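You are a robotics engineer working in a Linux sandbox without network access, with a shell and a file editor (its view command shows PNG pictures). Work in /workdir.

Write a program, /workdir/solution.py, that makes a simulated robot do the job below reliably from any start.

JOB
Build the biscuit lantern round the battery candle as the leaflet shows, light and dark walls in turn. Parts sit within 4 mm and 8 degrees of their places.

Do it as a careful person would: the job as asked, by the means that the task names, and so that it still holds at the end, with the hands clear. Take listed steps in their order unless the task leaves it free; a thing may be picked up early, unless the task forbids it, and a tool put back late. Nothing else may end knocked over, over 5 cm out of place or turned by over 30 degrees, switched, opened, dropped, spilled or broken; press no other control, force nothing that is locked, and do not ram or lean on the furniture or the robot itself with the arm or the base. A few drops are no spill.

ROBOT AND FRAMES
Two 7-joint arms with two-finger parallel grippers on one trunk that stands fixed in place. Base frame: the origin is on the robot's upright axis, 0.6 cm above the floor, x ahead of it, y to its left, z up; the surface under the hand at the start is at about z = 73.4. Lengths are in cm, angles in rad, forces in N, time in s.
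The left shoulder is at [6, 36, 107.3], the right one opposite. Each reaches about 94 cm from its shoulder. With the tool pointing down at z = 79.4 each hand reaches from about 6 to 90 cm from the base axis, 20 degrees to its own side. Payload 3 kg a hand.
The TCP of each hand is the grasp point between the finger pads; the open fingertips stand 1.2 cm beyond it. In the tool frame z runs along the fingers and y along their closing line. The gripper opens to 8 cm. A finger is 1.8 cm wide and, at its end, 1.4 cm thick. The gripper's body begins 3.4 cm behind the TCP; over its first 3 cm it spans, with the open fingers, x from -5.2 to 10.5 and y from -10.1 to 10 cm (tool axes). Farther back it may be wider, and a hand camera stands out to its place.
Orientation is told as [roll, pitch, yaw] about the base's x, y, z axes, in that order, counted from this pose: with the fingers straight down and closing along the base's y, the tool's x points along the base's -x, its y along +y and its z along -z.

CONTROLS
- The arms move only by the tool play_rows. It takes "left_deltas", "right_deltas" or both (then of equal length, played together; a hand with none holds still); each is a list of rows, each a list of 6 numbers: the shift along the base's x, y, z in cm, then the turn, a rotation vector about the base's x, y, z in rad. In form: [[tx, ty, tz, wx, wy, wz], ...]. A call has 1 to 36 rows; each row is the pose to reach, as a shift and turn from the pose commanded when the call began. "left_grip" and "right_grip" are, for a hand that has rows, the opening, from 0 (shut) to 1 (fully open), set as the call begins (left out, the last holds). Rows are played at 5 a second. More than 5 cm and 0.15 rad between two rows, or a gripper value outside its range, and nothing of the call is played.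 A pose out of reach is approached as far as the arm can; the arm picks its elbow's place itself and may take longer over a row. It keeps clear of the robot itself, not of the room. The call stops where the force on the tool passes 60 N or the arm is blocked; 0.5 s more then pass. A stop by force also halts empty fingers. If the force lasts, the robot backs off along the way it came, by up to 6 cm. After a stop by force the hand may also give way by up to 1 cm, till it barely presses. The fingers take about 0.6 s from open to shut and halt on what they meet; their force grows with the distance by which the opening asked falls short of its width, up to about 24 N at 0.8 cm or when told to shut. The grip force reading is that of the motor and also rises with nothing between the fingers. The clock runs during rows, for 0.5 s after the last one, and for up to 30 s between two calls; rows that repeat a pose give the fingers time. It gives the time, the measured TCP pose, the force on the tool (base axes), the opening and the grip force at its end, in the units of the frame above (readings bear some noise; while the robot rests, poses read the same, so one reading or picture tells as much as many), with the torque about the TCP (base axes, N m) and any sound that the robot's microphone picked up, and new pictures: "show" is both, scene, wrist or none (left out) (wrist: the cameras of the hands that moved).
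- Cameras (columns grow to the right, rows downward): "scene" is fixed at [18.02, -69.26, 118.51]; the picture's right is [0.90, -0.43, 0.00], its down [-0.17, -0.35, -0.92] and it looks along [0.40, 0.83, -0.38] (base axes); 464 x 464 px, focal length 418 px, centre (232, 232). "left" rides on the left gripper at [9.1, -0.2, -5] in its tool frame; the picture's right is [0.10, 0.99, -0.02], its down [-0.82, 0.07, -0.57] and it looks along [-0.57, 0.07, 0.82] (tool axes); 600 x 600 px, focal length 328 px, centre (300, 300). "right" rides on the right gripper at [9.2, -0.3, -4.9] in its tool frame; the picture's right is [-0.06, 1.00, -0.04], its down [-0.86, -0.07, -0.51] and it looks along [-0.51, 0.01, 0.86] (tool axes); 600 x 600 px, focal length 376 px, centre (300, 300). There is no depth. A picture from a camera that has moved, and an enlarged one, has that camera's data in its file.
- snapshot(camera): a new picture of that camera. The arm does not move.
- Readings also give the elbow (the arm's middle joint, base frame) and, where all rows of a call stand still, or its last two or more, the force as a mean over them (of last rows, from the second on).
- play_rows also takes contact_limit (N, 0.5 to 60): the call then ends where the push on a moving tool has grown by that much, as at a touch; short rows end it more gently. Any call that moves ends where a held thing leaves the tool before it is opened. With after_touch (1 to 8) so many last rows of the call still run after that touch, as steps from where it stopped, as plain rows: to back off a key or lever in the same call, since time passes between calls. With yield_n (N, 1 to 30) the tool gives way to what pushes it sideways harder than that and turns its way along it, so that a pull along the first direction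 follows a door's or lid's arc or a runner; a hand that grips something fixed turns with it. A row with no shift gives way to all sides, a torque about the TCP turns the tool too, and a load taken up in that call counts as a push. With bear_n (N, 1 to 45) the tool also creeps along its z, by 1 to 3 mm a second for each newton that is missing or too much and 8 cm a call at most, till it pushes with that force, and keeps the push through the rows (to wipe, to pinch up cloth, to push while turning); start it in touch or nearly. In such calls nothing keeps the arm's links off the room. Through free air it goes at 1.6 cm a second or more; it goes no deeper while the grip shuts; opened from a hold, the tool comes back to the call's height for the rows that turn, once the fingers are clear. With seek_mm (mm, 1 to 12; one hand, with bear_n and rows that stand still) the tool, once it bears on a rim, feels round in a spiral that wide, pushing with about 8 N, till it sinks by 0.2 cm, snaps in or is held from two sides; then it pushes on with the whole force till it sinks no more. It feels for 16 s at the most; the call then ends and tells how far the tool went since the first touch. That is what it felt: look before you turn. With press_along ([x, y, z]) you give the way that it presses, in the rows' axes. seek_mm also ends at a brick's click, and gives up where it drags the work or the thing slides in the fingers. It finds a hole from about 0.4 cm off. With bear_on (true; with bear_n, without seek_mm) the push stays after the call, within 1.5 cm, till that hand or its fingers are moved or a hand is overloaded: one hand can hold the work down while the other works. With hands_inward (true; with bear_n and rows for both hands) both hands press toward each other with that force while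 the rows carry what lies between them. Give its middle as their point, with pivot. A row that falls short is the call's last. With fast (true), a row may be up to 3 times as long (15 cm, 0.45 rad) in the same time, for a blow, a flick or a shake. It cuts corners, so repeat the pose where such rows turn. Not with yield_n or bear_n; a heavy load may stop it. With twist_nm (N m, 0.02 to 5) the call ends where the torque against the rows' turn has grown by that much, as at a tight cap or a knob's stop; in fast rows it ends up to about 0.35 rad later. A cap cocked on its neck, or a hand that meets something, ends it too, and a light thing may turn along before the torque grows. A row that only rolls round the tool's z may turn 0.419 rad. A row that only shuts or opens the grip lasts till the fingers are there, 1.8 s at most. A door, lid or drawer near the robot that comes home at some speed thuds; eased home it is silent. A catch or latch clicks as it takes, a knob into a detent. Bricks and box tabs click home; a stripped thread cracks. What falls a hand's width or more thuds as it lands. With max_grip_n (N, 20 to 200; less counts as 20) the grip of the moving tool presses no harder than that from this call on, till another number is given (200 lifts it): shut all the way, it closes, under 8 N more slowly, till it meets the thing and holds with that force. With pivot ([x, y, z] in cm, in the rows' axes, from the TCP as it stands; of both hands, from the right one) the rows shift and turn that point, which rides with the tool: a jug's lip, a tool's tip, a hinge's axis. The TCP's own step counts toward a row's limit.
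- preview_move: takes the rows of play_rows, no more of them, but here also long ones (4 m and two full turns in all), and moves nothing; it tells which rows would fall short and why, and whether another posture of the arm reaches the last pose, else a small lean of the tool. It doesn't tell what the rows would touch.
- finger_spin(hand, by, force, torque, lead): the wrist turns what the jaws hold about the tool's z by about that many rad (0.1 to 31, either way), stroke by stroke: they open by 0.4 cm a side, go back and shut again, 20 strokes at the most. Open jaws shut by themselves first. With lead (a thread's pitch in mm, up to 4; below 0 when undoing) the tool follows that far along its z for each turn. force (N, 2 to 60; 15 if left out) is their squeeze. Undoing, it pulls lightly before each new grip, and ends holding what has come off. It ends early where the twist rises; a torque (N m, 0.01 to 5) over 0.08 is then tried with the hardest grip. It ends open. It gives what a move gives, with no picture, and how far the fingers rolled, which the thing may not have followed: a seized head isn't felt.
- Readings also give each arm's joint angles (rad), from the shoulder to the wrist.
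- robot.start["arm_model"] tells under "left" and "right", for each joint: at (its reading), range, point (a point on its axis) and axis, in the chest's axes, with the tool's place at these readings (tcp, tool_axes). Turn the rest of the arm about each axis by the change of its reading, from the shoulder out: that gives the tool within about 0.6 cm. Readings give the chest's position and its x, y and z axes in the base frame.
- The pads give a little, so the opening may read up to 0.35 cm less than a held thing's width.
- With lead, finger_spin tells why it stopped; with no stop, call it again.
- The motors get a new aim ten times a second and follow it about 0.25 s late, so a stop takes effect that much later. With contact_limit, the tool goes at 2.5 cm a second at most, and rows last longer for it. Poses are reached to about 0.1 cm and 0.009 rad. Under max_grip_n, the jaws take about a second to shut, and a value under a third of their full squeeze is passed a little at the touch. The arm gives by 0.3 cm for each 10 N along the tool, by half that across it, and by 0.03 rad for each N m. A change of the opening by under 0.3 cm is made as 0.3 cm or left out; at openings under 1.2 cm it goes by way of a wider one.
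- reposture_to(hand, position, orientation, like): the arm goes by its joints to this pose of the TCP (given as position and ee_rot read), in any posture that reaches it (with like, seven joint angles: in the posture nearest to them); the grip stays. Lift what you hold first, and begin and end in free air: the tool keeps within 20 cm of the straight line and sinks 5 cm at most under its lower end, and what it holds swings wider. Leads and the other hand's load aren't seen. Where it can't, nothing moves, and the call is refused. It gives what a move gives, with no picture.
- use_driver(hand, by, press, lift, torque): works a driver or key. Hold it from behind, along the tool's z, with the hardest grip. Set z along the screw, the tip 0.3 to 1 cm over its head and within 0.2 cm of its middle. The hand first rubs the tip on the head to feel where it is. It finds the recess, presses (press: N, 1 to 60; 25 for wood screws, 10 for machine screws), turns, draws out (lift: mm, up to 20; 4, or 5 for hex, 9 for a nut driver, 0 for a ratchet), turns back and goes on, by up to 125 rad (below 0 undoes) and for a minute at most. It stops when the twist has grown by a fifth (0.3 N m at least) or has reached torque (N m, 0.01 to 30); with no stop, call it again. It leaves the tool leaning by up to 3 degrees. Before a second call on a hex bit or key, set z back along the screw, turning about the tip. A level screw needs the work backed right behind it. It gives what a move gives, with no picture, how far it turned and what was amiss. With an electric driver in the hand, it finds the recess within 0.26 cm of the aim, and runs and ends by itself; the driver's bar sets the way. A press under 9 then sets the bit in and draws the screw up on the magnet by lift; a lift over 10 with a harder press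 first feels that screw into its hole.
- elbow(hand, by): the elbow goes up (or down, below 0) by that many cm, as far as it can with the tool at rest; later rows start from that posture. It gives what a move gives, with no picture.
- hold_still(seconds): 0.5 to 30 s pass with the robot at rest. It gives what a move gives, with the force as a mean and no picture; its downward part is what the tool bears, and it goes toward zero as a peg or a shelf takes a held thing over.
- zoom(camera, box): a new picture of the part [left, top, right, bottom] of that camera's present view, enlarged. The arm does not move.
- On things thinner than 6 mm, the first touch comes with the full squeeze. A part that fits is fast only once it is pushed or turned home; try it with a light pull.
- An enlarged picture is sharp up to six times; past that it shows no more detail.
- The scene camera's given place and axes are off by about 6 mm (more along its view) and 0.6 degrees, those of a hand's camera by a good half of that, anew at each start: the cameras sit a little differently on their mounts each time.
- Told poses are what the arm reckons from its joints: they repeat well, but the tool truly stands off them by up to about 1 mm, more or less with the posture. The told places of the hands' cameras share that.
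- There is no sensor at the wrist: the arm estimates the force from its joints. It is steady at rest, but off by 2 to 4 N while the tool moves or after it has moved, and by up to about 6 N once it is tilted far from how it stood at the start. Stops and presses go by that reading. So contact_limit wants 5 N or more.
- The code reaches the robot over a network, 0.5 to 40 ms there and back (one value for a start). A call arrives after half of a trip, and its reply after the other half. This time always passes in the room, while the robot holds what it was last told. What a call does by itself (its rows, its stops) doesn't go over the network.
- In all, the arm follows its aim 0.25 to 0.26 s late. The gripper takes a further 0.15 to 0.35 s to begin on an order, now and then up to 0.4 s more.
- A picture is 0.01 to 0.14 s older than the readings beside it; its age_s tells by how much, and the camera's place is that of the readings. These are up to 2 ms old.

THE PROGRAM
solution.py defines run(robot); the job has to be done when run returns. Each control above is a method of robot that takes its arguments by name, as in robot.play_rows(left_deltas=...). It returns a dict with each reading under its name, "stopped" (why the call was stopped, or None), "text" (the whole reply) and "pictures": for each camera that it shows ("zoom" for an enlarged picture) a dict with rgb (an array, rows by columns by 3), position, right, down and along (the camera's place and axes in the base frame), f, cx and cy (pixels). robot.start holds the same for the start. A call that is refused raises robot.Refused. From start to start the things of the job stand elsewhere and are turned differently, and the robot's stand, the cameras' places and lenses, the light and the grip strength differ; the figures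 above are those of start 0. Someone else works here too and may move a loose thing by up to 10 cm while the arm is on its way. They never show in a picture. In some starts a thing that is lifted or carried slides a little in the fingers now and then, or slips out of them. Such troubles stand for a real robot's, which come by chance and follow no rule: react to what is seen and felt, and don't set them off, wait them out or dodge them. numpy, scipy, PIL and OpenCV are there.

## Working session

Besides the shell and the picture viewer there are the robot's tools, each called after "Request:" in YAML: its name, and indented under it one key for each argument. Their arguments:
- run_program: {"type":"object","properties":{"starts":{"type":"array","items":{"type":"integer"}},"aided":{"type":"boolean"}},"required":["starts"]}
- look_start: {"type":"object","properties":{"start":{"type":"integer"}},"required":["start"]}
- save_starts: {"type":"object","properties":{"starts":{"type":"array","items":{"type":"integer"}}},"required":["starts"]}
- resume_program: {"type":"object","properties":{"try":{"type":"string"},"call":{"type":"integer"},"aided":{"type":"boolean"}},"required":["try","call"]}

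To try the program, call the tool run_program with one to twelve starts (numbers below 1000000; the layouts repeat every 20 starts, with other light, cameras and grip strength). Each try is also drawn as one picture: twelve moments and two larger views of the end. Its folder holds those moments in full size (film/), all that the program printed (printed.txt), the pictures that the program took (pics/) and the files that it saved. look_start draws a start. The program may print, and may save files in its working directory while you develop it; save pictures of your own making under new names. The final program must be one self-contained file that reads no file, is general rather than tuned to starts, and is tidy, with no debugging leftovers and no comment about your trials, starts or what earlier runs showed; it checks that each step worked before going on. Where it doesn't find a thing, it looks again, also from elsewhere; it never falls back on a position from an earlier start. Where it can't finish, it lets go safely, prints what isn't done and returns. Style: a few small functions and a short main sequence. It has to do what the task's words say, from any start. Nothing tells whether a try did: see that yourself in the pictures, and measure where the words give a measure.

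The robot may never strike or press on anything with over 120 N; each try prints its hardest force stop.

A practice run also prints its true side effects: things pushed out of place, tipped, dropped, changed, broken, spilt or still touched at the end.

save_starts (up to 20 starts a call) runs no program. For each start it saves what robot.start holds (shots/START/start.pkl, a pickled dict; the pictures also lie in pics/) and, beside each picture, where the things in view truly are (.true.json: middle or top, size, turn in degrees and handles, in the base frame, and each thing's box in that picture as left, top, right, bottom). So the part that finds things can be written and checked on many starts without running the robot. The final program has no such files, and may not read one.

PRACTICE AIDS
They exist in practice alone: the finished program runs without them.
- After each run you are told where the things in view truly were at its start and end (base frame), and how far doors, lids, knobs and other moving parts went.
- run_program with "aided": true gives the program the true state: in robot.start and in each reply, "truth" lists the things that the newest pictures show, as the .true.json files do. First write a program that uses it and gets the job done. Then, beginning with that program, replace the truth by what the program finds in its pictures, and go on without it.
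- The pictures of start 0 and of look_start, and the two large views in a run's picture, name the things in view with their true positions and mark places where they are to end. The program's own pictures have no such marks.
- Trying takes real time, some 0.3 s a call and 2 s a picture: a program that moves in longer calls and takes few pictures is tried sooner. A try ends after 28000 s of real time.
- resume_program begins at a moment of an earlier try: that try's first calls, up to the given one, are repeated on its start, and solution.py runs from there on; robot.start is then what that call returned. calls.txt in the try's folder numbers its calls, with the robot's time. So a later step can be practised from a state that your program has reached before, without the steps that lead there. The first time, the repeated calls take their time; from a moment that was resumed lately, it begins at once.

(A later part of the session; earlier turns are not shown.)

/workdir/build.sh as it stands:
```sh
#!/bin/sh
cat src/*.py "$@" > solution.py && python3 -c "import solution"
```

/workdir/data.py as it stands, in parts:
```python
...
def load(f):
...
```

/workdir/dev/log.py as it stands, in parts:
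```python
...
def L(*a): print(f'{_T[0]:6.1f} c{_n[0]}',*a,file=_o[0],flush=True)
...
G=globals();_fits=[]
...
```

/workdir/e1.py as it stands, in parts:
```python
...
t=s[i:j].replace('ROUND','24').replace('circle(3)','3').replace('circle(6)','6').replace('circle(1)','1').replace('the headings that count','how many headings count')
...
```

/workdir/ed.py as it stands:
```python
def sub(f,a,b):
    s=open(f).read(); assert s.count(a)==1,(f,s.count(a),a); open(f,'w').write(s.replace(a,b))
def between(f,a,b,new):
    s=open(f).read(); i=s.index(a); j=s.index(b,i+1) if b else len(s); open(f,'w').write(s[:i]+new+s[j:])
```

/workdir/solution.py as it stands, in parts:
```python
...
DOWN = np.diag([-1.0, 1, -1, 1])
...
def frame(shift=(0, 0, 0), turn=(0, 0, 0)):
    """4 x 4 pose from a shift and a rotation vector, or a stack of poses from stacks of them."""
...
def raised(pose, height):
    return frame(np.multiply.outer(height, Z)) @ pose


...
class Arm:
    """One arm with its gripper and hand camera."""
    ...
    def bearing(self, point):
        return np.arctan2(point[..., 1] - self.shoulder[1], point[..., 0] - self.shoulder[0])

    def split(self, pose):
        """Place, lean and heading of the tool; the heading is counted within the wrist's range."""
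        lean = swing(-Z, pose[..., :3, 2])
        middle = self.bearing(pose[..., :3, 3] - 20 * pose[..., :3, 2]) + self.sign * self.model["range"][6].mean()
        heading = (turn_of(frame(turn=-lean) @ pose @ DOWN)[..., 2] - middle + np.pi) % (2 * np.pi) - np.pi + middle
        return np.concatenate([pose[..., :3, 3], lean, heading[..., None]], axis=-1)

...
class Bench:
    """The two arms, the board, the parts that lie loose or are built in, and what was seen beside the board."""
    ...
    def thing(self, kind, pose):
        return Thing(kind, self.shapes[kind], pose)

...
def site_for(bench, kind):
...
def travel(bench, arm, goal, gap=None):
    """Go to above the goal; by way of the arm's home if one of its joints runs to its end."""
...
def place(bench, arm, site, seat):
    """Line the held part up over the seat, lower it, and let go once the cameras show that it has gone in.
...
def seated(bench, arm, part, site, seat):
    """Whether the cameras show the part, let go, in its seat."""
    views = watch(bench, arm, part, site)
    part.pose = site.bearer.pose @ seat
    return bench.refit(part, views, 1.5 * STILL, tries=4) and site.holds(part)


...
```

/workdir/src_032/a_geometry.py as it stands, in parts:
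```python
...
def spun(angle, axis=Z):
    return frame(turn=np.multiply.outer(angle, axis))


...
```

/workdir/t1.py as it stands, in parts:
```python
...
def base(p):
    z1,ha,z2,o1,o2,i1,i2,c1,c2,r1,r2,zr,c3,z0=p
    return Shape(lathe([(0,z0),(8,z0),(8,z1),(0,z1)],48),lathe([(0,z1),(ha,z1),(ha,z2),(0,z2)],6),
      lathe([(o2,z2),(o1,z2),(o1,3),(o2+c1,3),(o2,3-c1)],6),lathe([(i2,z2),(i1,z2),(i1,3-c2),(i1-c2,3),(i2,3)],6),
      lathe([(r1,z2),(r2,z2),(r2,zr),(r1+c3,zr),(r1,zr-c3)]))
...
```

Request:
run_program:
  starts: [883,878,873,880]

```text
start 883: the program ran to its end; ended at 1111 s after 722 calls; force stops 0; side effects: none; picture: runs/032_start883/film.png
truly, at the start (base frame, cm): battery candle middle [38.3, 35.5, 77.3], turned -114.0 degrees; star wall middle [43.0, 40.4, 79.9], turned 101.0 degrees; arch wall middle [44.3, 33.2, 79.9], turned -96.0 degrees; star wall middle [53.2, 40.7, 79.9], turned 96.0 degrees; arch wall middle [51.6, 31.4, 79.9], turned -100.0 degrees; star wall middle [63.0, 41.1, 79.9], turned 102.0 degrees; arch wall middle [59.2, 33.3, 79.9], turned 95.0 degrees; lantern roof middle [70.0, -7.4, 78.9], turned 63.0 degrees; large ring biscuit middle [71.5, 17.9, 76.2], turned 153.0 degrees; small ring biscuit middle [40.6, 2.4, 76.2], turned 42.0 degrees; meringue dome middle [45.2, 2.9, 76.7], turned 99.0 degrees; crescent topper middle [47.3, -8.9, 78.6], turned -103.0 degrees; lantern base middle [58.4, 16.2, 77.1], turned -84.0 degrees; folded teal t-shirt middle [52.5, 65.0, 77.3], turned -82.0 degrees; wooden parts board middle [56.4, 16.0, 75.7], turned -84.0 degrees; folded teal t-shirt middle [53.2, 64.3, 75.3], turned -85.0 degrees
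truly, at the end (base frame, cm): battery candle middle [58.4, 16.1, 79.2], turned -171.0 degrees; star wall middle [61.2, 12.3, 81.8], turned -144.0 degrees; arch wall middle [55.7, 20.1, 81.8], turned -145.0 degrees; star wall middle [53.7, 15.7, 81.8], turned 96.0 degrees; arch wall middle [63.2, 16.7, 81.8], turned 96.0 degrees; star wall middle [60.4, 20.6, 81.8], turned 156.0 degrees; arch wall middle [56.5, 11.9, 81.8], turned 156.0 degrees; lantern roof middle [58.4, 16.3, 88.8], turned 96.0 degrees; large ring biscuit middle [58.4, 16.3, 87.5], turned -88.0 degrees; small ring biscuit middle [58.4, 16.3, 88.8], turned 26.0 degrees; meringue dome middle [58.4, 16.2, 90.6], turned 144.0 degrees; crescent topper middle [58.3, 16.3, 92.7], turned -84.0 degrees; cookie pack middle [49.3, -35.2, 76.3], turned -88.0 degrees; brown carton left bottom flap middle [50.9, -48.5, 75.4], turned to 0.0 degrees (shut 90.0, open 0.0); brown carton front bottom flap middle [50.9, -52.0, 74.8], turned to 0.0 degrees (shut 90.0, open 0.0); brown carton left wall middle [59.4, -47.5, 75.4], turned to 2.0 degrees (shut 90.0, open 0.0)
truly, parts that move: brown carton left bottom flap turns from 90 (shut) to 0 (open) degrees: 0 at the start, 0 to 0 on the way, 0 at the end; brown carton left wall turns from 90 (shut) to 0 (open) degrees: 2 at the start, 2 to 2 on the way, 2 at the end; brown carton front bottom flap turns from 90 (shut) to 0 (open) degrees: 0 at the start, 0 to 0 on the way, 0 at the end
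Trouble: the arch wall does not sit right
Trouble: the roof has moved
The lantern is built.

start 878: the program ran to its end; ended at 905 s after 601 calls; force stops 0; side effects: none; picture: runs/032_start878/film.png
truly, at the start (base frame, cm): battery candle middle [49.7, -12.8, 75.7], turned 174.0 degrees; star wall middle [72.7, 19.1, 78.9], turned 90.0 degrees; arch wall middle [66.6, 28.3, 78.9], turned 92.0 degrees; star wall middle [57.4, 18.7, 78.9], turned 97.0 degrees; arch wall middle [65.2, 21.0, 78.9], turned 100.0 degrees; star wall middle [71.7, 28.7, 78.9], turned 86.0 degrees; arch wall middle [56.4, 28.6, 78.9], turned 79.0 degrees; lantern roof middle [77.9, -16.9, 77.8], turned -39.0 degrees; large ring biscuit middle [53.8, -2.9, 75.2], turned 98.0 degrees; small ring biscuit middle [50.6, -25.3, 74.8], turned 39.0 degrees; meringue dome middle [56.1, -14.7, 75.7], turned -64.0 degrees; crescent topper middle [53.7, -22.2, 77.6], turned -30.0 degrees; cookie pack middle [58.2, -36.1, 77.6], turned -80.0 degrees; lantern base middle [69.8, 3.8, 76.1], turned -88.0 degrees; wooden parts board middle [67.8, 3.7, 74.7], turned -88.0 degrees; cookie pack middle [54.8, -46.9, 76.1], turned 97.0 degrees
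truly, at the end (base frame, cm): star wall middle [72.3, -0.3, 80.8], turned -149.0 degrees; arch wall middle [67.6, -0.4, 80.8], turned 151.0 degrees; star wall middle [65.1, 3.5, 80.8], turned 91.0 degrees; arch wall middle [74.6, 3.9, 80.8], turned 92.0 degrees; star wall middle [72.1, 7.9, 80.8], turned 152.0 degrees; arch wall middle [67.4, 7.8, 80.8], turned 31.0 degrees; lantern roof middle [69.7, 3.8, 87.7], turned -28.0 degrees; large ring biscuit middle [69.8, 3.8, 86.4], turned 95.0 degrees; small ring biscuit middle [69.7, 3.8, 87.7], turned -145.0 degrees; meringue dome middle [69.7, 3.8, 89.4], turned -80.0 degrees; crescent topper middle [69.7, 3.7, 91.6], turned 92.0 degrees; cookie pack middle [54.8, -46.9, 76.1], turned 97.0 degrees; cookie pack middle [58.2, -36.1, 77.6], turned -80.0 degrees; brown carton left bottom flap middle [51.7, -63.6, 74.4], turned to 0.0 degrees (shut 90.0, open 0.0); cookie pack middle [69.5, -43.9, 77.6], turned -83.0 degrees; folded teal t-shirt middle [67.8, 52.8, 76.3], turned -87.0 degrees
truly, parts that move: brown carton left bottom flap turns from 90 (shut) to 0 (open) degrees: 0 at the start, 0 to 0 on the way, 0 at the end
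The lantern is built.

start 873: the program ran to its end; ended at 967 s after 645 calls; force stops 0; side effects: none; picture: runs/032_start873/film.png
truly, at the start (base frame, cm): battery candle middle [53.3, 19.9, 76.1], turned 23.0 degrees; star wall middle [67.1, 22.2, 78.7], turned -101.0 degrees; arch wall middle [69.8, 27.3, 78.7], turned 83.0 degrees; star wall middle [76.6, 21.0, 78.7], turned -88.0 degrees; arch wall middle [60.8, 20.4, 78.7], turned 92.0 degrees; star wall middle [77.9, 28.4, 78.7], turned 100.0 degrees; arch wall middle [58.6, 31.1, 78.7], turned 87.0 degrees; lantern roof middle [80.1, -13.6, 77.6], turned -92.0 degrees; large ring biscuit middle [59.4, -10.6, 75.0], turned -9.0 degrees; small ring biscuit middle [52.7, -18.5, 74.7], turned -75.0 degrees; meringue dome middle [51.8, -7.8, 74.9], turned 162.0 degrees; crescent topper middle [56.0, -22.5, 77.3], turned 139.0 degrees; cookie pack middle [63.3, -34.0, 75.0], turned -110.0 degrees; lantern base middle [71.8, 4.8, 75.8], turned -88.0 degrees; wooden parts board middle [69.8, 4.8, 74.4], turned -88.0 degrees; folded teal t-shirt middle [69.5, 53.9, 76.1], turned -87.0 degrees
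truly, at the end (base frame, cm): battery candle middle [71.7, 4.8, 77.9], turned -52.0 degrees; star wall middle [67.0, 4.6, 80.5], turned -88.0 degrees; arch wall middle [69.3, 8.9, 80.5], turned -148.0 degrees; star wall middle [74.2, 0.7, 80.5], turned 32.0 degrees; arch wall middle [76.5, 4.9, 80.5], turned 92.0 degrees; star wall middle [73.9, 9.0, 80.5], turned 152.0 degrees; arch wall middle [69.5, 0.6, 80.5], turned 152.0 degrees; lantern roof middle [71.8, 4.8, 87.5], turned -88.0 degrees; large ring biscuit middle [71.7, 4.8, 86.2], turned -10.0 degrees; small ring biscuit middle [71.7, 4.8, 87.5], turned -58.0 degrees; meringue dome middle [71.7, 4.8, 89.2], turned 75.0 degrees; crescent topper middle [71.8, 4.8, 91.3], turned -88.0 degrees; cookie pack middle [57.7, -42.1, 75.0], turned -110.0 degrees; cookie pack middle [63.3, -34.0, 75.0], turned -110.0 degrees; brown carton left bottom flap middle [59.6, -59.1, 74.2], turned to 0.0 degrees (shut 90.0, open 0.0); brown carton front bottom flap middle [59.3, -62.7, 73.5], turned to 0.0 degrees (shut 90.0, open 0.0)
truly, parts that move: brown carton left bottom flap turns from 90 (shut) to 0 (open) degrees: 0 at the start, 0 to 0 on the way, 0 at the end; brown carton front bottom flap turns from 90 (shut) to 0 (open) degrees: 0 at the start, 0 to 0 on the way, 0 at the end
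The lantern is built.

start 880: the program ran to its end; ended at 1110 s after 741 calls; force stops 0; side effects: none; picture: runs/032_start880/film.png
truly, at the start (base frame, cm): battery candle middle [51.1, -8.3, 76.4], turned 148.0 degrees; star wall middle [61.9, 33.8, 79.0], turned -96.0 degrees; arch wall middle [55.2, 32.7, 79.0], turned -93.0 degrees; star wall middle [70.6, 23.1, 79.0], turned -93.0 degrees; arch wall middle [52.6, 22.8, 79.0], turned 103.0 degrees; star wall middle [69.7, 34.0, 79.0], turned 82.0 degrees; arch wall middle [60.7, 21.3, 79.0], turned -75.0 degrees; lantern roof middle [69.7, -16.0, 77.9], turned -80.0 degrees; large ring biscuit middle [47.8, 8.9, 75.3], turned 8.0 degrees; small ring biscuit middle [42.5, -19.8, 74.9], turned -103.0 degrees; meringue dome middle [77.4, 0.8, 75.7], turned 79.0 degrees; crescent topper middle [46.1, -17.2, 77.7], turned 38.0 degrees; cookie pack middle [52.2, -31.3, 75.2], turned -82.0 degrees; lantern base middle [64.3, 7.3, 76.1], turned -93.0 degrees; wooden parts board middle [62.3, 7.4, 74.7], turned -93.0 degrees; folded teal t-shirt middle [66.4, 56.3, 76.4], turned -92.0 degrees
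truly, at the end (base frame, cm): star wall middle [66.4, 2.9, 80.9], turned -154.0 degrees; arch wall middle [61.7, 3.2, 80.9], turned -34.0 degrees; star wall middle [59.5, 7.4, 80.9], turned -94.0 degrees; arch wall middle [62.1, 11.5, 80.9], turned -153.0 degrees; star wall middle [67.0, 11.1, 80.9], turned -34.0 degrees; arch wall middle [69.1, 6.9, 80.9], turned -94.0 degrees; lantern roof middle [64.2, 7.2, 87.9], turned -34.0 degrees; large ring biscuit middle [64.2, 7.3, 86.7], turned 9.0 degrees; small ring biscuit middle [64.2, 7.2, 88.0], turned -120.0 degrees; meringue dome middle [64.2, 7.3, 89.7], turned 48.0 degrees; crescent topper middle [64.2, 7.2, 91.9], turned 87.0 degrees; cookie pack middle [45.8, -40.9, 75.2], turned -89.0 degrees; brown carton left bottom flap middle [43.7, -56.2, 74.5], turned to 0.0 degrees (shut 90.0, open 0.0); cookie pack middle [57.6, -41.8, 75.2], turned -87.0 degrees; cookie pack middle [52.2, -31.3, 75.2], turned -82.0 degrees; brown carton front bottom flap middle [42.1, -59.4, 73.8], turned to 0.0 degrees (shut 90.0, open 0.0)
truly, parts that move: brown carton left bottom flap turns from 90 (shut) to 0 (open) degrees: 0 at the start, 0 to 0 on the way, 0 at the end; brown carton front bottom flap turns from 90 (shut) to 0 (open) degrees: 0 at the start, 0 to 0 on the way, 0 at the end
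The lantern is built.
```

```bash
cd /workdir; for s in 883 878 873 880; do echo == $s; grep -n "FLIPPED\|REPOST\|TROUBLE\|TEXT\|NOT SEATED\|SOUND\|SQUEEZE" runs/032_start$s/log.txt | cut -c1-330; done; grep -n -B22 -A22 "NOT SEATED" runs/032_start883/log.txt | cut -c1-220
```

```text
== 883
18: 152.0 c80 REPOSTURE left [-0.234, -0.6, 0.49, 2.822, 0.035, 0.679, -1.735] [1.34, -0.717, -1.011, 2.55, -0.806, 1.356, -1.115] None
19: 153.5 c81 FLIPPED [ 1.5  -0.53 -1.31  2.64 -0.91  1.04 -1.06]
44: 180.7 c101 REPOSTURE left [0.716, -0.833, -0.813, 2.573, -0.595, 1.274, 0.295] [-0.213, -0.56, -0.007, 2.611, 0.0, 1.091, -0.216] None
207: 502.3 c332 REPOSTURE left [-0.764, -0.637, 0.494, 2.601, 0.326, 1.141, -0.496] [-0.209, -0.56, -0.009, 2.611, -0.005, 1.091, -0.215] None
237: 552.9 c367 NOT SEATED arch wall [0.03 0.04 0.04 | -3.2 0.1 0.3]
238: 552.9 c367 TROUBLE the arch wall does not sit right
239: 578.8 c384 REPOSTURE right [-0.801, -0.656, 0.531, 2.602, 0.347, 1.145, -0.515] [-0.208, -0.562, -0.01, 2.615, -0.009, 1.086, -0.211] None
274: 693.7 c456 REPOSTURE right [-1.079, -0.78, 0.759, 2.58, 0.534, 1.236, -0.675] [-0.211, -0.56, -0.007, 2.611, -0.002, 1.089, -0.211] None
279: 712.6 c464 TROUBLE the roof has moved
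313: 825.5 c532 REPOSTURE right [0.492, -0.695, -0.635, 2.588, -0.424, 1.178, 0.152] [-0.208, -0.56, -0.012, 2.611, -0.005, 1.091, -0.213] None
423:1048.3 c680 REPOSTURE left [0.325, -0.642, -0.497, 2.608, -0.318, 1.129, 0.052] [-0.211, -0.56, -0.007, 2.611, -0.003, 1.093, -0.213] None
== 878
42: 160.8 c94 REPOSTURE right [-0.716, -0.627, 0.45, 2.608, 0.297, 1.122, -0.473] [-0.211, -0.557, -0.003, 2.608, -0.007, 1.093, -0.213] None
84: 256.5 c159 REPOSTURE left [0.494, -0.674, -0.227, 2.653, -0.473, 1.038, -1.389] [1.225, -0.714, -0.794, 2.416, -0.663, 1.527, -1.21] None
85: 258.0 c160 FLIPPED [ 1.25 -0.61 -0.96  2.58 -0.74  1.25 -1.16]
108: 286.4 c180 REPOSTURE left [2.11, 0.752, -2.421, 2.583, 0.503, 1.216, -0.648] [-0.213, -0.557, -0.005, 2.608, -0.005, 1.093, -0.215] None
249: 568.4 c376   TEXT ["right joints allow a turn about the tool's z of: [2.443, -3.84]", 'stopped in row 1 (right hand): the held thing left the tool; the commanded pose is now the measured one'] [ 77.95 -16.79  79.56   0.    -0.     0.     0.37] [0.23, 0.974, 0.042, 1.285, -0.044, 0.885, -0.091]
383: 837.8 c557 REPOSTURE right [0.431, -0.675, -0.59, 2.597, -0.386, 1.159, 0.112] [-0.211, -0.559, -0.007, 2.611, -0.003, 1.087, -0.213] None
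== 873
234: 574.2 c381 REPOSTURE left [-0.707, -0.627, 0.447, 2.609, 0.286, 1.122, -0.464] [-0.211, -0.56, -0.005, 2.613, -0.007, 1.087, -0.211] None
244: 624.2 c409 REPOSTURE right [-0.023, -0.66, 0.25, 2.714, -0.124, 0.888, 1.491] [1.007, -0.586, -0.658, 2.471, -0.565, 1.379, 1.834] None
245: 625.9 c410 FLIPPED [ 1.01 -0.43 -0.77  2.62 -0.61  1.07  1.87]
306: 730.1 c482 REPOSTURE right [0.34, -0.646, -0.511, 2.604, -0.328, 1.138, 0.065] [-0.208, -0.56, -0.009, 2.613, -0.005, 1.089, -0.211] None
415: 967.4 c645 REPOSTURE right [0.258, -0.609, -0.435, 2.597, -0.274, 1.129, 0.017] [-0.213, -0.557, -0.003, 2.608, -0.005, 1.094, -0.213] None
== 880
64: 248.0 c154 REPOSTURE right [-0.752, -0.634, 0.485, 2.601, 0.314, 1.14, -0.487] [-0.209, -0.559, -0.009, 2.611, -0.003, 1.089, -0.216] None
330: 871.2 c586 REPOSTURE right [0.269, -0.62, -0.445, 2.602, -0.283, 1.127, 0.023] [-0.208, -0.56, -0.009, 2.615, -0.009, 1.086, -0.209] None
365: 940.6 c633 REPOSTURE left [-0.791, -0.651, 0.522, 2.604, 0.337, 1.138, -0.508] [-0.213, -0.56, -0.007, 2.613, -0.002, 1.087, -0.216] None
215- 533.6 c352   feel 0.58 1.5
216- 533.6 c352 PINCH 0.60 0.58 1.6 True 9s
217- 541.5 c356    fit#119 base q0.79 col0.42 n1 [-0.08 -0.22 -0.01 | -0.0 0.0 -0.2] 
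218- 541.5 c356    fit#120 base q0.85 col0.43 n1 [0.05 0.22 -0.00 | 0.0 0.0 0.1] 
219- 541.5 c356    fit#121 base q0.82 col0.43 n1 [-0.00 0.00 -0.00 | -0.0 0.0 -0.1] 
220- 541.5 c356    fit#122 arch wall q0.84 col0.20 n1 [-0.03 -0.07 -0.13 | -0.2 -0.0 0.1] 
221- 541.5 c356   slip [-0.05 -0.04 0.13 | -0.0 -0.2 -0.1]
222- 545.3 c359    fit#123 base q0.76 col0.39 n1 [-0.03 -0.23 -0.01 | -0.0 0.0 -0.1] 
223- 545.3 c359    fit#124 base q0.85 col0.27 n1 [0.02 0.19 0.02 | 0.0 0.0 0.1] 
224- 545.3 c359    fit#125 base q0.81 col0.29 n1 [-0.00 0.00 0.00 | 0.0 0.0 0.0] 
225- 545.3 c359    fit#126 arch wall q0.84 col0.12 n1 [-0.00 0.02 -0.05 | -0.4 -0.1 0.0] 
226- 545.3 c359   slip [0.05 -0.00 0.05 | -0.0 -0.4 -0.0]
227- 549.2 c361   play left {'contact_limit': 8} miss [0.03 0.01 -0.08 | -0.1 -0.1 0.1] gap 0.58 1.6 F [-0.7  1.5  2.7] 
228- 549.2 c363    fit#127 base q0.75 col0.38 n1 [-0.05 -0.20 -0.02 | 0.0 -0.0 -0.0] 
229- 549.2 c363    fit#128 base q0.86 col0.25 n1 [0.06 0.18 0.01 | 0.0 0.0 0.1] 
230- 549.2 c363    fit#129 base q0.82 col0.26 n1 [0.00 -0.00 -0.00 | 0.0 -0.0 -0.0] 
231- 549.2 c363    fit#130 arch wall q0.84 col0.12 n1 [0.01 -0.03 0.01 | -0.6 -0.1 -0.1] 
232- 549.2 c363   slip [0.01 0.01 -0.01 | -0.0 -0.6 0.1]
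233- 552.9 c367    fit#131 base q0.77 col0.40 n1 [-0.02 -0.17 -0.01 | -0.0 0.0 -0.0] 
234- 552.9 c367    fit#132 base q0.85 col0.24 n1 [0.05 0.18 0.01 | 0.0 0.0 0.2] 
235- 552.9 c367    fit#133 base q0.79 col0.26 n1 [-0.00 0.00 0.00 | 0.0 0.0 -0.1] 
236- 552.9 c367    fit#134 arch wall q0.80 col0.17 n1 [0.28 -0.01 0.03 | -0.3 3.2 0.3] 
237: 552.9 c367 NOT SEATED arch wall [0.03 0.04 0.04 | -3.2 0.1 0.3]
238- 552.9 c367 TROUBLE the arch wall does not sit right
239- 578.8 c384 REPOSTURE right [-0.801, -0.656, 0.531, 2.602, 0.347, 1.145, -0.515] [-0.208, -0.562, -0.01, 2.615, -0.009, 1.086, -0.211] None
240- 587.8 c392 survey#135 [('dome', 45.3, 2.9, 76.8, 1), ('small', 40.7, 2.4, 76.3, 1), ('roof', 70.0, -7.4, 79.0, 0), ('cresc', 47.4, -8.9, 78.7, 0), ('arch ', 63.4, 16.7, 81.9, 4), ('large', 71.6, 17.9, 76.4, 1), (8,)
241- 587.8 c392 plan arch wall cost 0.17 left [63.66 16.73 85.32 -0.01  0.07  0.   -1.48] [63.18 16.63 85.21 -0.   -0.    0.   -1.47] 0.1s
242- 605.4 c396    fit#136 arch wall q0.82 col0.54 n1 [0.01 0.03 -0.03 | 0.1 -0.6 -0.0] 
243- 605.4 c396 plan arch wall cost 0.15 left [63.64 16.75 85.29 -0.01  0.06  0.   -1.48] [63.18 16.63 85.21 -0.   -0.    0.   -1.47] 0.1s
244- 631.5 c414   play left {'contact_limit': 9} miss [-0.02 -0.01 0.03 | -0.1 0.2 0.0] gap 1.57 0.1 F [0.  1.8 1. ] 
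245- 631.5 c415    fit#137 arch wall q0.85 col0.25 n1 [-0.03 -0.03 0.00 | 0.1 0.2 0.6] 
246- 631.5 c415    fit#138 arch wall q0.83 col0.39 n1 [0.02 0.02 0.01 | 0.1 -0.1 -0.2] 
247- 634.4 c416   play left {'contact_limit': 9} miss [-0.00 0.01 0.00 | -0.1 0.2 0.0] gap 1.57 0.1 F [1.8 0.6 1.1] 
248- 638.5 c420   feel 1.57 0.1
249- 643.8 c425   feel 0.58 1.4
250- 643.8 c425 PINCH 0.60 0.58 1.6 True 9s
251- 647.5 c429    fit#139 base q0.82 col0.41 n1 [0.03 -0.04 0.00 | -0.0 -0.0 -0.1] 
252- 647.5 c429    fit#140 base q0.85 col0.43 n1 [-0.02 0.06 -0.00 | -0.0 0.0 -0.1] 
253- 647.5 c429    fit#141 base q0.83 col0.42 n1 [-0.01 -0.00 0.00 | -0.0 -0.0 -0.0] 
254- 647.5 c429    fit#142 arch wall q0.85 col0.21 n1 [-0.00 -0.07 -0.03 | -0.1 -0.2 -0.1] 
255- 647.5 c429   slip [-0.07 -0.02 0.03 | -0.2 -0.1 0.1]
256- 651.2 c432    fit#143 base q0.78 col0.40 n1 [0.02 -0.07 -0.00 | -0.0 -0.0 0.1] 
257- 651.2 c432    fit#144 base q0.85 col0.28 n1 [-0.04 0.05 0.02 | 0.0 0.0 0.1] 
258- 651.2 c432    fit#145 base q0.81 col0.29 n1 [-0.00 -0.00 0.00 | 0.0 -0.0 0.0] 
259- 651.2 c432    fit#146 arch wall q0.86 col0.12 n1 [0.01 -0.02 -0.13 | 0.2 0.1 -0.0] 
```

```bash
cd /workdir && ./build.sh && python3 - <<'E'
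import pickle,numpy as np
from solution import *
d=pickle.load(open('runs/031_start863/log.pkl','rb'))
sv=[r for r in d['R'] if r['kind']=='survey'][0]
M={}
for side in 'left','right':
    v=[v for v in d['V'] if v['side']==side][-1];j=[j for j in d['J'] if j[0]<=v['call']][-1][4]
    P=frame(j[side+'_position'],Rotation.from_euler('xyz',j[side+'_ee_rot']).as_rotvec())@DOWN
    M[side]=((inv(P)@v['pose']).tolist(),v['white'].tolist())
open('dev/stuck.py','w').write(f'''
_M={M};_BOARD={d['board'].tolist()};_S={float(d['s'])};_O={[(k,T.tolist()) for k,T in sv['others'] if k not in('holders','base')]}
def _run(robot):
    left,right=arms=[Arm(robot,"left"),Arm(robot,"right")];left.other,right.other=right,left
    for a in arms: a.mount,a.white=map(np.array,_M[a.side])
    G['seek_base']=lambda a:None;G['sight_all_round']=lambda *a:[];G['true_up']=lambda *a:(np.array(_BOARD),_S)
    b=Bench(arms);b.loose=[b.thing(k,np.array(T)) for k,T in _O]
    p=next(t for t in b.loose if t.kind=='candle');p.pose=raised(p.pose,2.5)
    left.held,left.hold,left.source=p,inv(left.pose)@p.pose,raised(left.pose,-2.5)
    L('joints',left.joints,left.split(left.pose))
    site=site_for(b,'candle');ends=b.base.pose@site.seats@inv(left.hold)
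    i=np.argmax(ends[:,0,2]-3*(abs(left.split(ends)[:,6]-left.bearing(b.base.middle)+.78)>2.3));L('end',left.split(ends[i]))
    place(b,left,site,site.seats[i]);print('seated',seated(b,left,p,site,site.seats[i]));travel(b,left,left.aim)
''')
E
./build.sh dev/log.py dev/stuck.py
```

```text
(no output)
```

Request:
resume_program:
  try: "029_start863"
  call: 78

```text
start 863: the program ran to its end; ended at 141 s after 0 calls; force stops 0; side effects: lantern candle is still touched; picture: runs/033_start863/film.png
truly, at the start (base frame, cm): battery candle middle [38.3, 35.5, 77.3], turned -114.0 degrees; star wall middle [43.0, 40.4, 79.9], turned 101.0 degrees; arch wall middle [44.3, 33.2, 79.9], turned -96.0 degrees; star wall middle [53.2, 40.7, 79.9], turned 96.0 degrees; arch wall middle [51.6, 31.4, 79.9], turned -100.0 degrees; star wall middle [63.0, 41.1, 79.9], turned 102.0 degrees; arch wall middle [59.2, 33.3, 79.9], turned 95.0 degrees; lantern roof middle [70.0, -7.4, 78.9], turned 63.0 degrees; large ring biscuit middle [71.5, 17.9, 76.2], turned 153.0 degrees; small ring biscuit middle [40.6, 2.4, 76.2], turned 42.0 degrees; meringue dome middle [45.2, 2.9, 76.7], turned 99.0 degrees; crescent topper middle [47.3, -8.9, 78.6], turned -103.0 degrees; lantern base middle [58.4, 16.2, 77.1], turned -84.0 degrees; folded teal t-shirt middle [52.5, 65.0, 77.3], turned -82.0 degrees; folded teal t-shirt middle [53.2, 64.3, 75.3], turned -85.0 degrees; wooden parts board middle [56.4, 16.0, 75.7], turned -84.0 degrees
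truly, at the end (base frame, cm): battery candle middle [38.2, 35.5, 79.7], turned -114.0 degrees; star wall middle [43.0, 40.4, 79.9], turned 101.0 degrees; arch wall middle [44.3, 33.2, 79.9], turned -96.0 degrees; star wall middle [53.2, 40.7, 79.9], turned 96.0 degrees; arch wall middle [51.6, 31.4, 79.9], turned -100.0 degrees; star wall middle [63.0, 41.1, 79.9], turned 102.0 degrees; arch wall middle [59.2, 33.3, 79.9], turned 95.0 degrees; lantern roof middle [70.0, -7.4, 78.9], turned 63.0 degrees; large ring biscuit middle [71.5, 17.9, 76.2], turned 153.0 degrees; small ring biscuit middle [40.6, 2.4, 76.2], turned 42.0 degrees; meringue dome middle [45.2, 2.9, 76.7], turned 99.0 degrees; crescent topper middle [47.3, -8.9, 78.6], turned -103.0 degrees; wooden parts board middle [56.4, 16.0, 75.7], turned -84.0 degrees; lantern base middle [58.4, 16.2, 77.1], turned -84.0 degrees; folded teal t-shirt middle [53.2, 64.3, 75.3], turned -85.0 degrees; folded teal t-shirt middle [52.5, 65.0, 77.3], turned -82.0 degrees
Traceback (most recent call last):
  File "solution.py", line 1503, in run
    try: _run(Spy(robot))
         ~~~~^^^^^^^^^^^^
  File "solution.py", line 1510, in _run
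    left,right=arms=[Arm(robot,"left"),Arm(robot,"right")];left.other,right.other=right,left
                     ~~~^^^^^^^^^^^^^^
  File "solution.py", line 473, in __init__
    picture = robot.start["pictures"][side]
              ~~~~~~~~~~~~~~~~~~~~~~~^^^^^^
KeyError: 'left'
```

```bash
cd /workdir && python3 - <<'E'
from ed import *
sub('dev/stuck.py','def _run(robot):\n','def _run(robot):\n    for s in "left","right": robot.start["pictures"][s]=robot.r.snapshot(camera=s)["pictures"][s]\n')
E
./build.sh dev/log.py dev/stuck.py
```

```text
(no output)
```

Request:
resume_program:
  try: "029_start863"
  call: 78

```text
start 863: the program ran to its end; ended at 159 s after 17 calls; force stops 0; side effects: none; picture: runs/034_start863/film.png
truly, at the start (base frame, cm): battery candle middle [38.3, 35.5, 77.3], turned -114.0 degrees; star wall middle [43.0, 40.4, 79.9], turned 101.0 degrees; arch wall middle [44.3, 33.2, 79.9], turned -96.0 degrees; star wall middle [53.2, 40.7, 79.9], turned 96.0 degrees; arch wall middle [51.6, 31.4, 79.9], turned -100.0 degrees; star wall middle [63.0, 41.1, 79.9], turned 102.0 degrees; arch wall middle [59.2, 33.3, 79.9], turned 95.0 degrees; lantern roof middle [70.0, -7.4, 78.9], turned 63.0 degrees; large ring biscuit middle [71.5, 17.9, 76.2], turned 153.0 degrees; small ring biscuit middle [40.6, 2.4, 76.2], turned 42.0 degrees; meringue dome middle [45.2, 2.9, 76.7], turned 99.0 degrees; crescent topper middle [47.3, -8.9, 78.6], turned -103.0 degrees; lantern base middle [58.4, 16.2, 77.1], turned -84.0 degrees; folded teal t-shirt middle [52.5, 65.0, 77.3], turned -82.0 degrees; folded teal t-shirt middle [53.2, 64.3, 75.3], turned -85.0 degrees; wooden parts board middle [56.4, 16.0, 75.7],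 turned -84.0 degrees
truly, at the end (base frame, cm): battery candle middle [58.4, 16.3, 79.2], turned -144.0 degrees; star wall middle [43.0, 40.4, 79.9], turned 101.0 degrees; arch wall middle [44.3, 33.2, 79.9], turned -96.0 degrees; star wall middle [53.2, 40.7, 79.9], turned 96.0 degrees; arch wall middle [51.6, 31.4, 79.9], turned -100.0 degrees; star wall middle [63.0, 41.1, 79.9], turned 102.0 degrees; arch wall middle [59.2, 33.3, 79.9], turned 95.0 degrees; lantern roof middle [70.0, -7.4, 78.9], turned 63.0 degrees; large ring biscuit middle [71.5, 17.9, 76.2], turned 153.0 degrees; small ring biscuit middle [40.6, 2.4, 76.2], turned 42.0 degrees; meringue dome middle [45.2, 2.9, 76.7], turned 99.0 degrees; crescent topper middle [47.3, -8.9, 78.6], turned -103.0 degrees; lantern base middle [58.4, 16.2, 77.1], turned -84.0 degrees; wooden parts board middle [56.4, 16.0, 75.7], turned -84.0 degrees; leaflet middle [89.2, 21.0, 87.6], turned -84.0 degrees; cookie pack middle [56.3, -23.9, 78.6], turned -123.0 degrees
seated True
```

```bash
cd /workdir && cut -c1-360 runs/034_start863/log.txt
```

```text
   0.0 c0 base [58.36 16.21 75.62 | 0.0 0.0 6.1] 0.9918093185545703 [array([209.12, 204.84, 204.99]), array([218.43, 207.55, 200.64])]
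   0.0 c0 joints [ 0.34  0.11 -0.36  2.81 -2.18  0.29 -0.36] [38.22 35.49 80.35  0.29 -0.4   0.   -2.51]
   0.0 c0 end [58.25 16.26 79.71  0.03 -0.51  0.   -3.02]
 145.9 c3    fit#0 base q0.90 col0.82 n1 [0.05 0.05 0.01 | 0.0 -0.0 0.0] 
 145.9 c3    fit#1 base q0.90 col0.82 n1 [-0.07 -0.01 -0.00 | 0.0 0.0 -0.1] 
 145.9 c3    fit#2 base q0.90 col0.81 n1 [-0.00 0.00 0.00 | 0.0 -0.0 0.1] 
 145.9 c3    fit#3 candle q0.83 col0.58 n1 [-0.06 0.03 -0.04 | -0.7 -1.0 0.0] 
 145.9 c3   slip [-0.08 -0.04 0.00 | -0.7 0.9 -0.4]
 149.5 c6    fit#4 base q0.87 col0.66 n1 [0.06 0.01 0.00 | 0.0 -0.0 0.0] 
 149.5 c6    fit#5 base q0.92 col0.75 n1 [-0.07 -0.04 -0.05 | 0.0 0.0 -0.1] 
 149.5 c6    fit#6 base q0.89 col0.75 n1 [0.00 0.00 -0.01 | -0.0 0.0 0.0] 
 149.5 c6    fit#7 candle q0.88 col0.60 n1 [0.00 -0.01 0.01 | -0.2 0.2 0.0] 
 149.5 c6   slip [0.01 0.01 -0.00 | -0.1 -0.2 -0.1]
 152.8 c8   play left {'contact_limit': 8} miss [0.05 0.01 -0.05 | 0.0 -0.2 0.3] gap 3.53 3.3 F [ 1.7 -0.3  4.1] 
 152.8 c10    fit#8 base q0.84 col0.64 n1 [0.11 0.04 0.01 | 0.0 0.0 0.1] 
 152.8 c10    fit#9 base q0.93 col0.77 n1 [-0.11 -0.07 -0.04 | 0.0 0.0 0.0] 
 152.8 c10    fit#10 base q0.88 col0.76 n1 [0.00 0.00 -0.00 | 0.0 0.0 0.0] 
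 152.8 c10    fit#11 candle q0.93 col0.65 n1 [0.06 0.00 0.09 | -0.2 1.0 -0.0] 
 152.8 c10   slip [0.10 0.00 -0.05 | -0.1 -1.0 -0.0]
 156.9 c14    fit#12 base q0.89 col0.80 n1 [0.14 0.09 0.03 | 0.0 -0.0 -0.0] 
 156.9 c14    fit#13 base q0.91 col0.72 n1 [-0.14 -0.07 -0.01 | 0.0 0.0 0.1] 
 156.9 c14    fit#14 base q0.91 col0.72 n1 [-0.00 -0.00 0.01 | 0.0 -0.0 -0.1] 
 156.9 c14    fit#15 candle q0.92 col0.77 n1 [0.00 0.06 0.05 | -0.1 0.1 -0.1] 
 156.9 c14 SEATED candle [-0.02 0.05 0.05 | -0.1 0.1 -0.1]
 158.9 c15 real 25.776827096939087 cpu 3.917803554
```

```bash
cd /workdir && python3 - <<'E'
from ed import *
sub('dev/stuck.py',"p.pose=raised(p.pose,2.5)\n","was=frame([38.22,35.49,80.35],[.29,-.4,0])@spun(-2.51)@DOWN;p.pose=left.pose@inv(was)@raised(p.pose,2.5)\n")
sub('dev/stuck.py',"i=np.argmax(ends[:,0,2]-3*(abs(left.split(ends)[:,6]-left.bearing(b.base.middle)+.78)>2.3))","i=np.argmin(abs(left.split(ends)[:,6]+.1))")
E
./build.sh dev/log.py dev/stuck.py
```

```text
(no output)
```

Request:
resume_program:
  try: "029_start863"
  call: 79

```text
start 863: the program ran to its end; ended at 171 s after 21 calls; force stops 0; side effects: none; picture: runs/035_start863/film.png
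truly, at the start (base frame, cm): battery candle middle [38.3, 35.5, 77.3], turned -114.0 degrees; star wall middle [43.0, 40.4, 79.9], turned 101.0 degrees; arch wall middle [44.3, 33.2, 79.9], turned -96.0 degrees; star wall middle [53.2, 40.7, 79.9], turned 96.0 degrees; arch wall middle [51.6, 31.4, 79.9], turned -100.0 degrees; star wall middle [63.0, 41.1, 79.9], turned 102.0 degrees; arch wall middle [59.2, 33.3, 79.9], turned 95.0 degrees; lantern roof middle [70.0, -7.4, 78.9], turned 63.0 degrees; large ring biscuit middle [71.5, 17.9, 76.2], turned 153.0 degrees; small ring biscuit middle [40.6, 2.4, 76.2], turned 42.0 degrees; meringue dome middle [45.2, 2.9, 76.7], turned 99.0 degrees; crescent topper middle [47.3, -8.9, 78.6], turned -103.0 degrees; lantern base middle [58.4, 16.2, 77.1], turned -84.0 degrees; folded teal t-shirt middle [52.5, 65.0, 77.3], turned -82.0 degrees; folded teal t-shirt middle [53.2, 64.3, 75.3], turned -85.0 degrees; wooden parts board middle [56.4, 16.0, 75.7], turned -84.0 degrees
truly, at the end (base frame, cm): battery candle middle [58.4, 16.2, 79.2], turned 20.0 degrees; star wall middle [43.0, 40.4, 79.9], turned 101.0 degrees; arch wall middle [44.3, 33.2, 79.9], turned -96.0 degrees; star wall middle [53.2, 40.7, 79.9], turned 96.0 degrees; arch wall middle [51.6, 31.4, 79.9], turned -100.0 degrees; star wall middle [63.0, 41.1, 79.9], turned 102.0 degrees; arch wall middle [59.2, 33.3, 79.9], turned 95.0 degrees; lantern roof middle [70.0, -7.4, 78.9], turned 63.0 degrees; large ring biscuit middle [71.5, 17.9, 76.2], turned 153.0 degrees; small ring biscuit middle [40.6, 2.4, 76.2], turned 42.0 degrees; meringue dome middle [45.2, 2.9, 76.7], turned 99.0 degrees; crescent topper middle [47.3, -8.9, 78.6], turned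 -103.0 degrees; lantern base middle [58.4, 16.2, 77.1], turned -84.0 degrees; wooden parts board middle [56.4, 16.0, 75.7], turned -84.0 degrees; leaflet middle [89.2, 21.0, 87.6], turned -84.0 degrees; cookie pack middle [56.3, -23.9, 78.6], turned -123.0 degrees
seated True
```

```bash
cd /workdir && grep -v "fit#" runs/035_start863/log.txt | cut -c1-420
```

```text
   0.0 c0 base [58.36 16.21 75.62 | 0.0 0.0 6.1] 0.9918093185545703 [array([209.12, 204.84, 204.99]), array([218.43, 207.55, 200.64])]
   0.0 c0 joints [ 1.4   0.44 -1.25  2.31 -2.86 -0.57  1.22] [43.35 30.62 91.04  0.23 -0.18  0.   -1.91]
   0.0 c0 end [58.45 16.14 79.71  0.1   0.5  -0.   -0.15]
 147.8 c1   play left {} miss [14.67 11.77 8.60 | -41.3 -16.5 91.4] gap 3.53 2.9 F [1.1 1.3 0.6] it fell short
 147.8 c1   TEXT ['left hand out of reach, approached as far as the arm can: row 4 (row 4: joint 5, 6 at its end (1 is at the shoulder); short by 0.9 cm and 0.087 rad)', "left joints allow a turn about the tool's z of: [4.887, -0.873]"] [43.48 30.42 91.02  0.23 -0.18  0.   -1.89] [1.405, 0.44, -1.255, 2.307, -2.845, -0.571, 1.223]
 147.8 c1 TROUBLE the left arm stopped: it fell short
 148.5 c2   play left {} miss [-1.93 -0.91 6.97 | -1.1 -0.3 -0.4] gap 3.53 3.1 F [1.1 1.9 0.5] it fell short
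 148.5 c2   TEXT ['left hand out of reach, approached as far as the arm can: row 1 (row 1: joint 5, 6 at its end (1 is at the shoulder); short by 1.7 cm and 0.017 rad)', "left joints allow a turn about the tool's z of: [4.712, -0.873]"] [43.33 30.49 92.01  0.21 -0.2   0.   -1.88] [1.464, 0.41, -1.312, 2.32, -2.868, -0.571, 1.241]
 149.4 c3   play left {} miss [-1.14 -12.70 14.18 | -18.6 0.7 100.3] gap 3.53 2.9 F [ 0.8  0.6 -1.1] it fell short
 149.4 c3   TEXT ['left hand out of reach, approached as far as the arm can: row 2 (row 2: joint 5, 6 at its end (1 is at the shoulder); short by 1.2 cm and 0.122 rad)', "left joints allow a turn about the tool's z of: [4.887, -0.698]"] [43.13 31.31 93.12  0.19 -0.21  0.   -1.76] [1.531, 0.375, -1.419, 2.344, -2.857, -0.569, 1.309]
 153.9 c4 REPOSTURE left [1.531, 0.375, -1.419, 2.344, -2.857, -0.569, 1.309] [-0.208, -0.562, -0.009, 2.615, -0.007, 1.087, -0.215] None
 158.0 c7   slip [-0.11 -0.05 0.02 | -1.0 0.7 -0.5]
 161.7 c10   slip [0.03 -0.00 -0.01 | -0.2 0.0 -0.1]
 164.9 c12   play left {'contact_limit': 8} miss [0.01 0.01 -0.07 | -0.3 0.2 0.0] gap 3.53 2.6 F [-0.1  0.6  5.7] 
 164.9 c14   slip [0.01 0.00 -0.01 | 0.1 -0.6 0.1]
 168.8 c18 SEATED candle [-0.03 -0.03 0.05 | -0.2 0.2 -0.1]
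 171.0 c19 real 33.283095836639404 cpu 3.879708532
```

```bash
cd /workdir && ./build.sh && awk 'length>120{print FILENAME": "FNR": "length}' solution.py; tail -5 solution.py; md5sum solution.py
```

```text
    except (Trouble, robot.Refused) as trouble:
        print(f"Trouble: {trouble}")
    for arm in arms:
        arm.park()
    print(f"Not done: {', '.join(steps)}." if steps else "The lantern is built.")
456fe02755c301e71b295e79606db32a  solution.py
```

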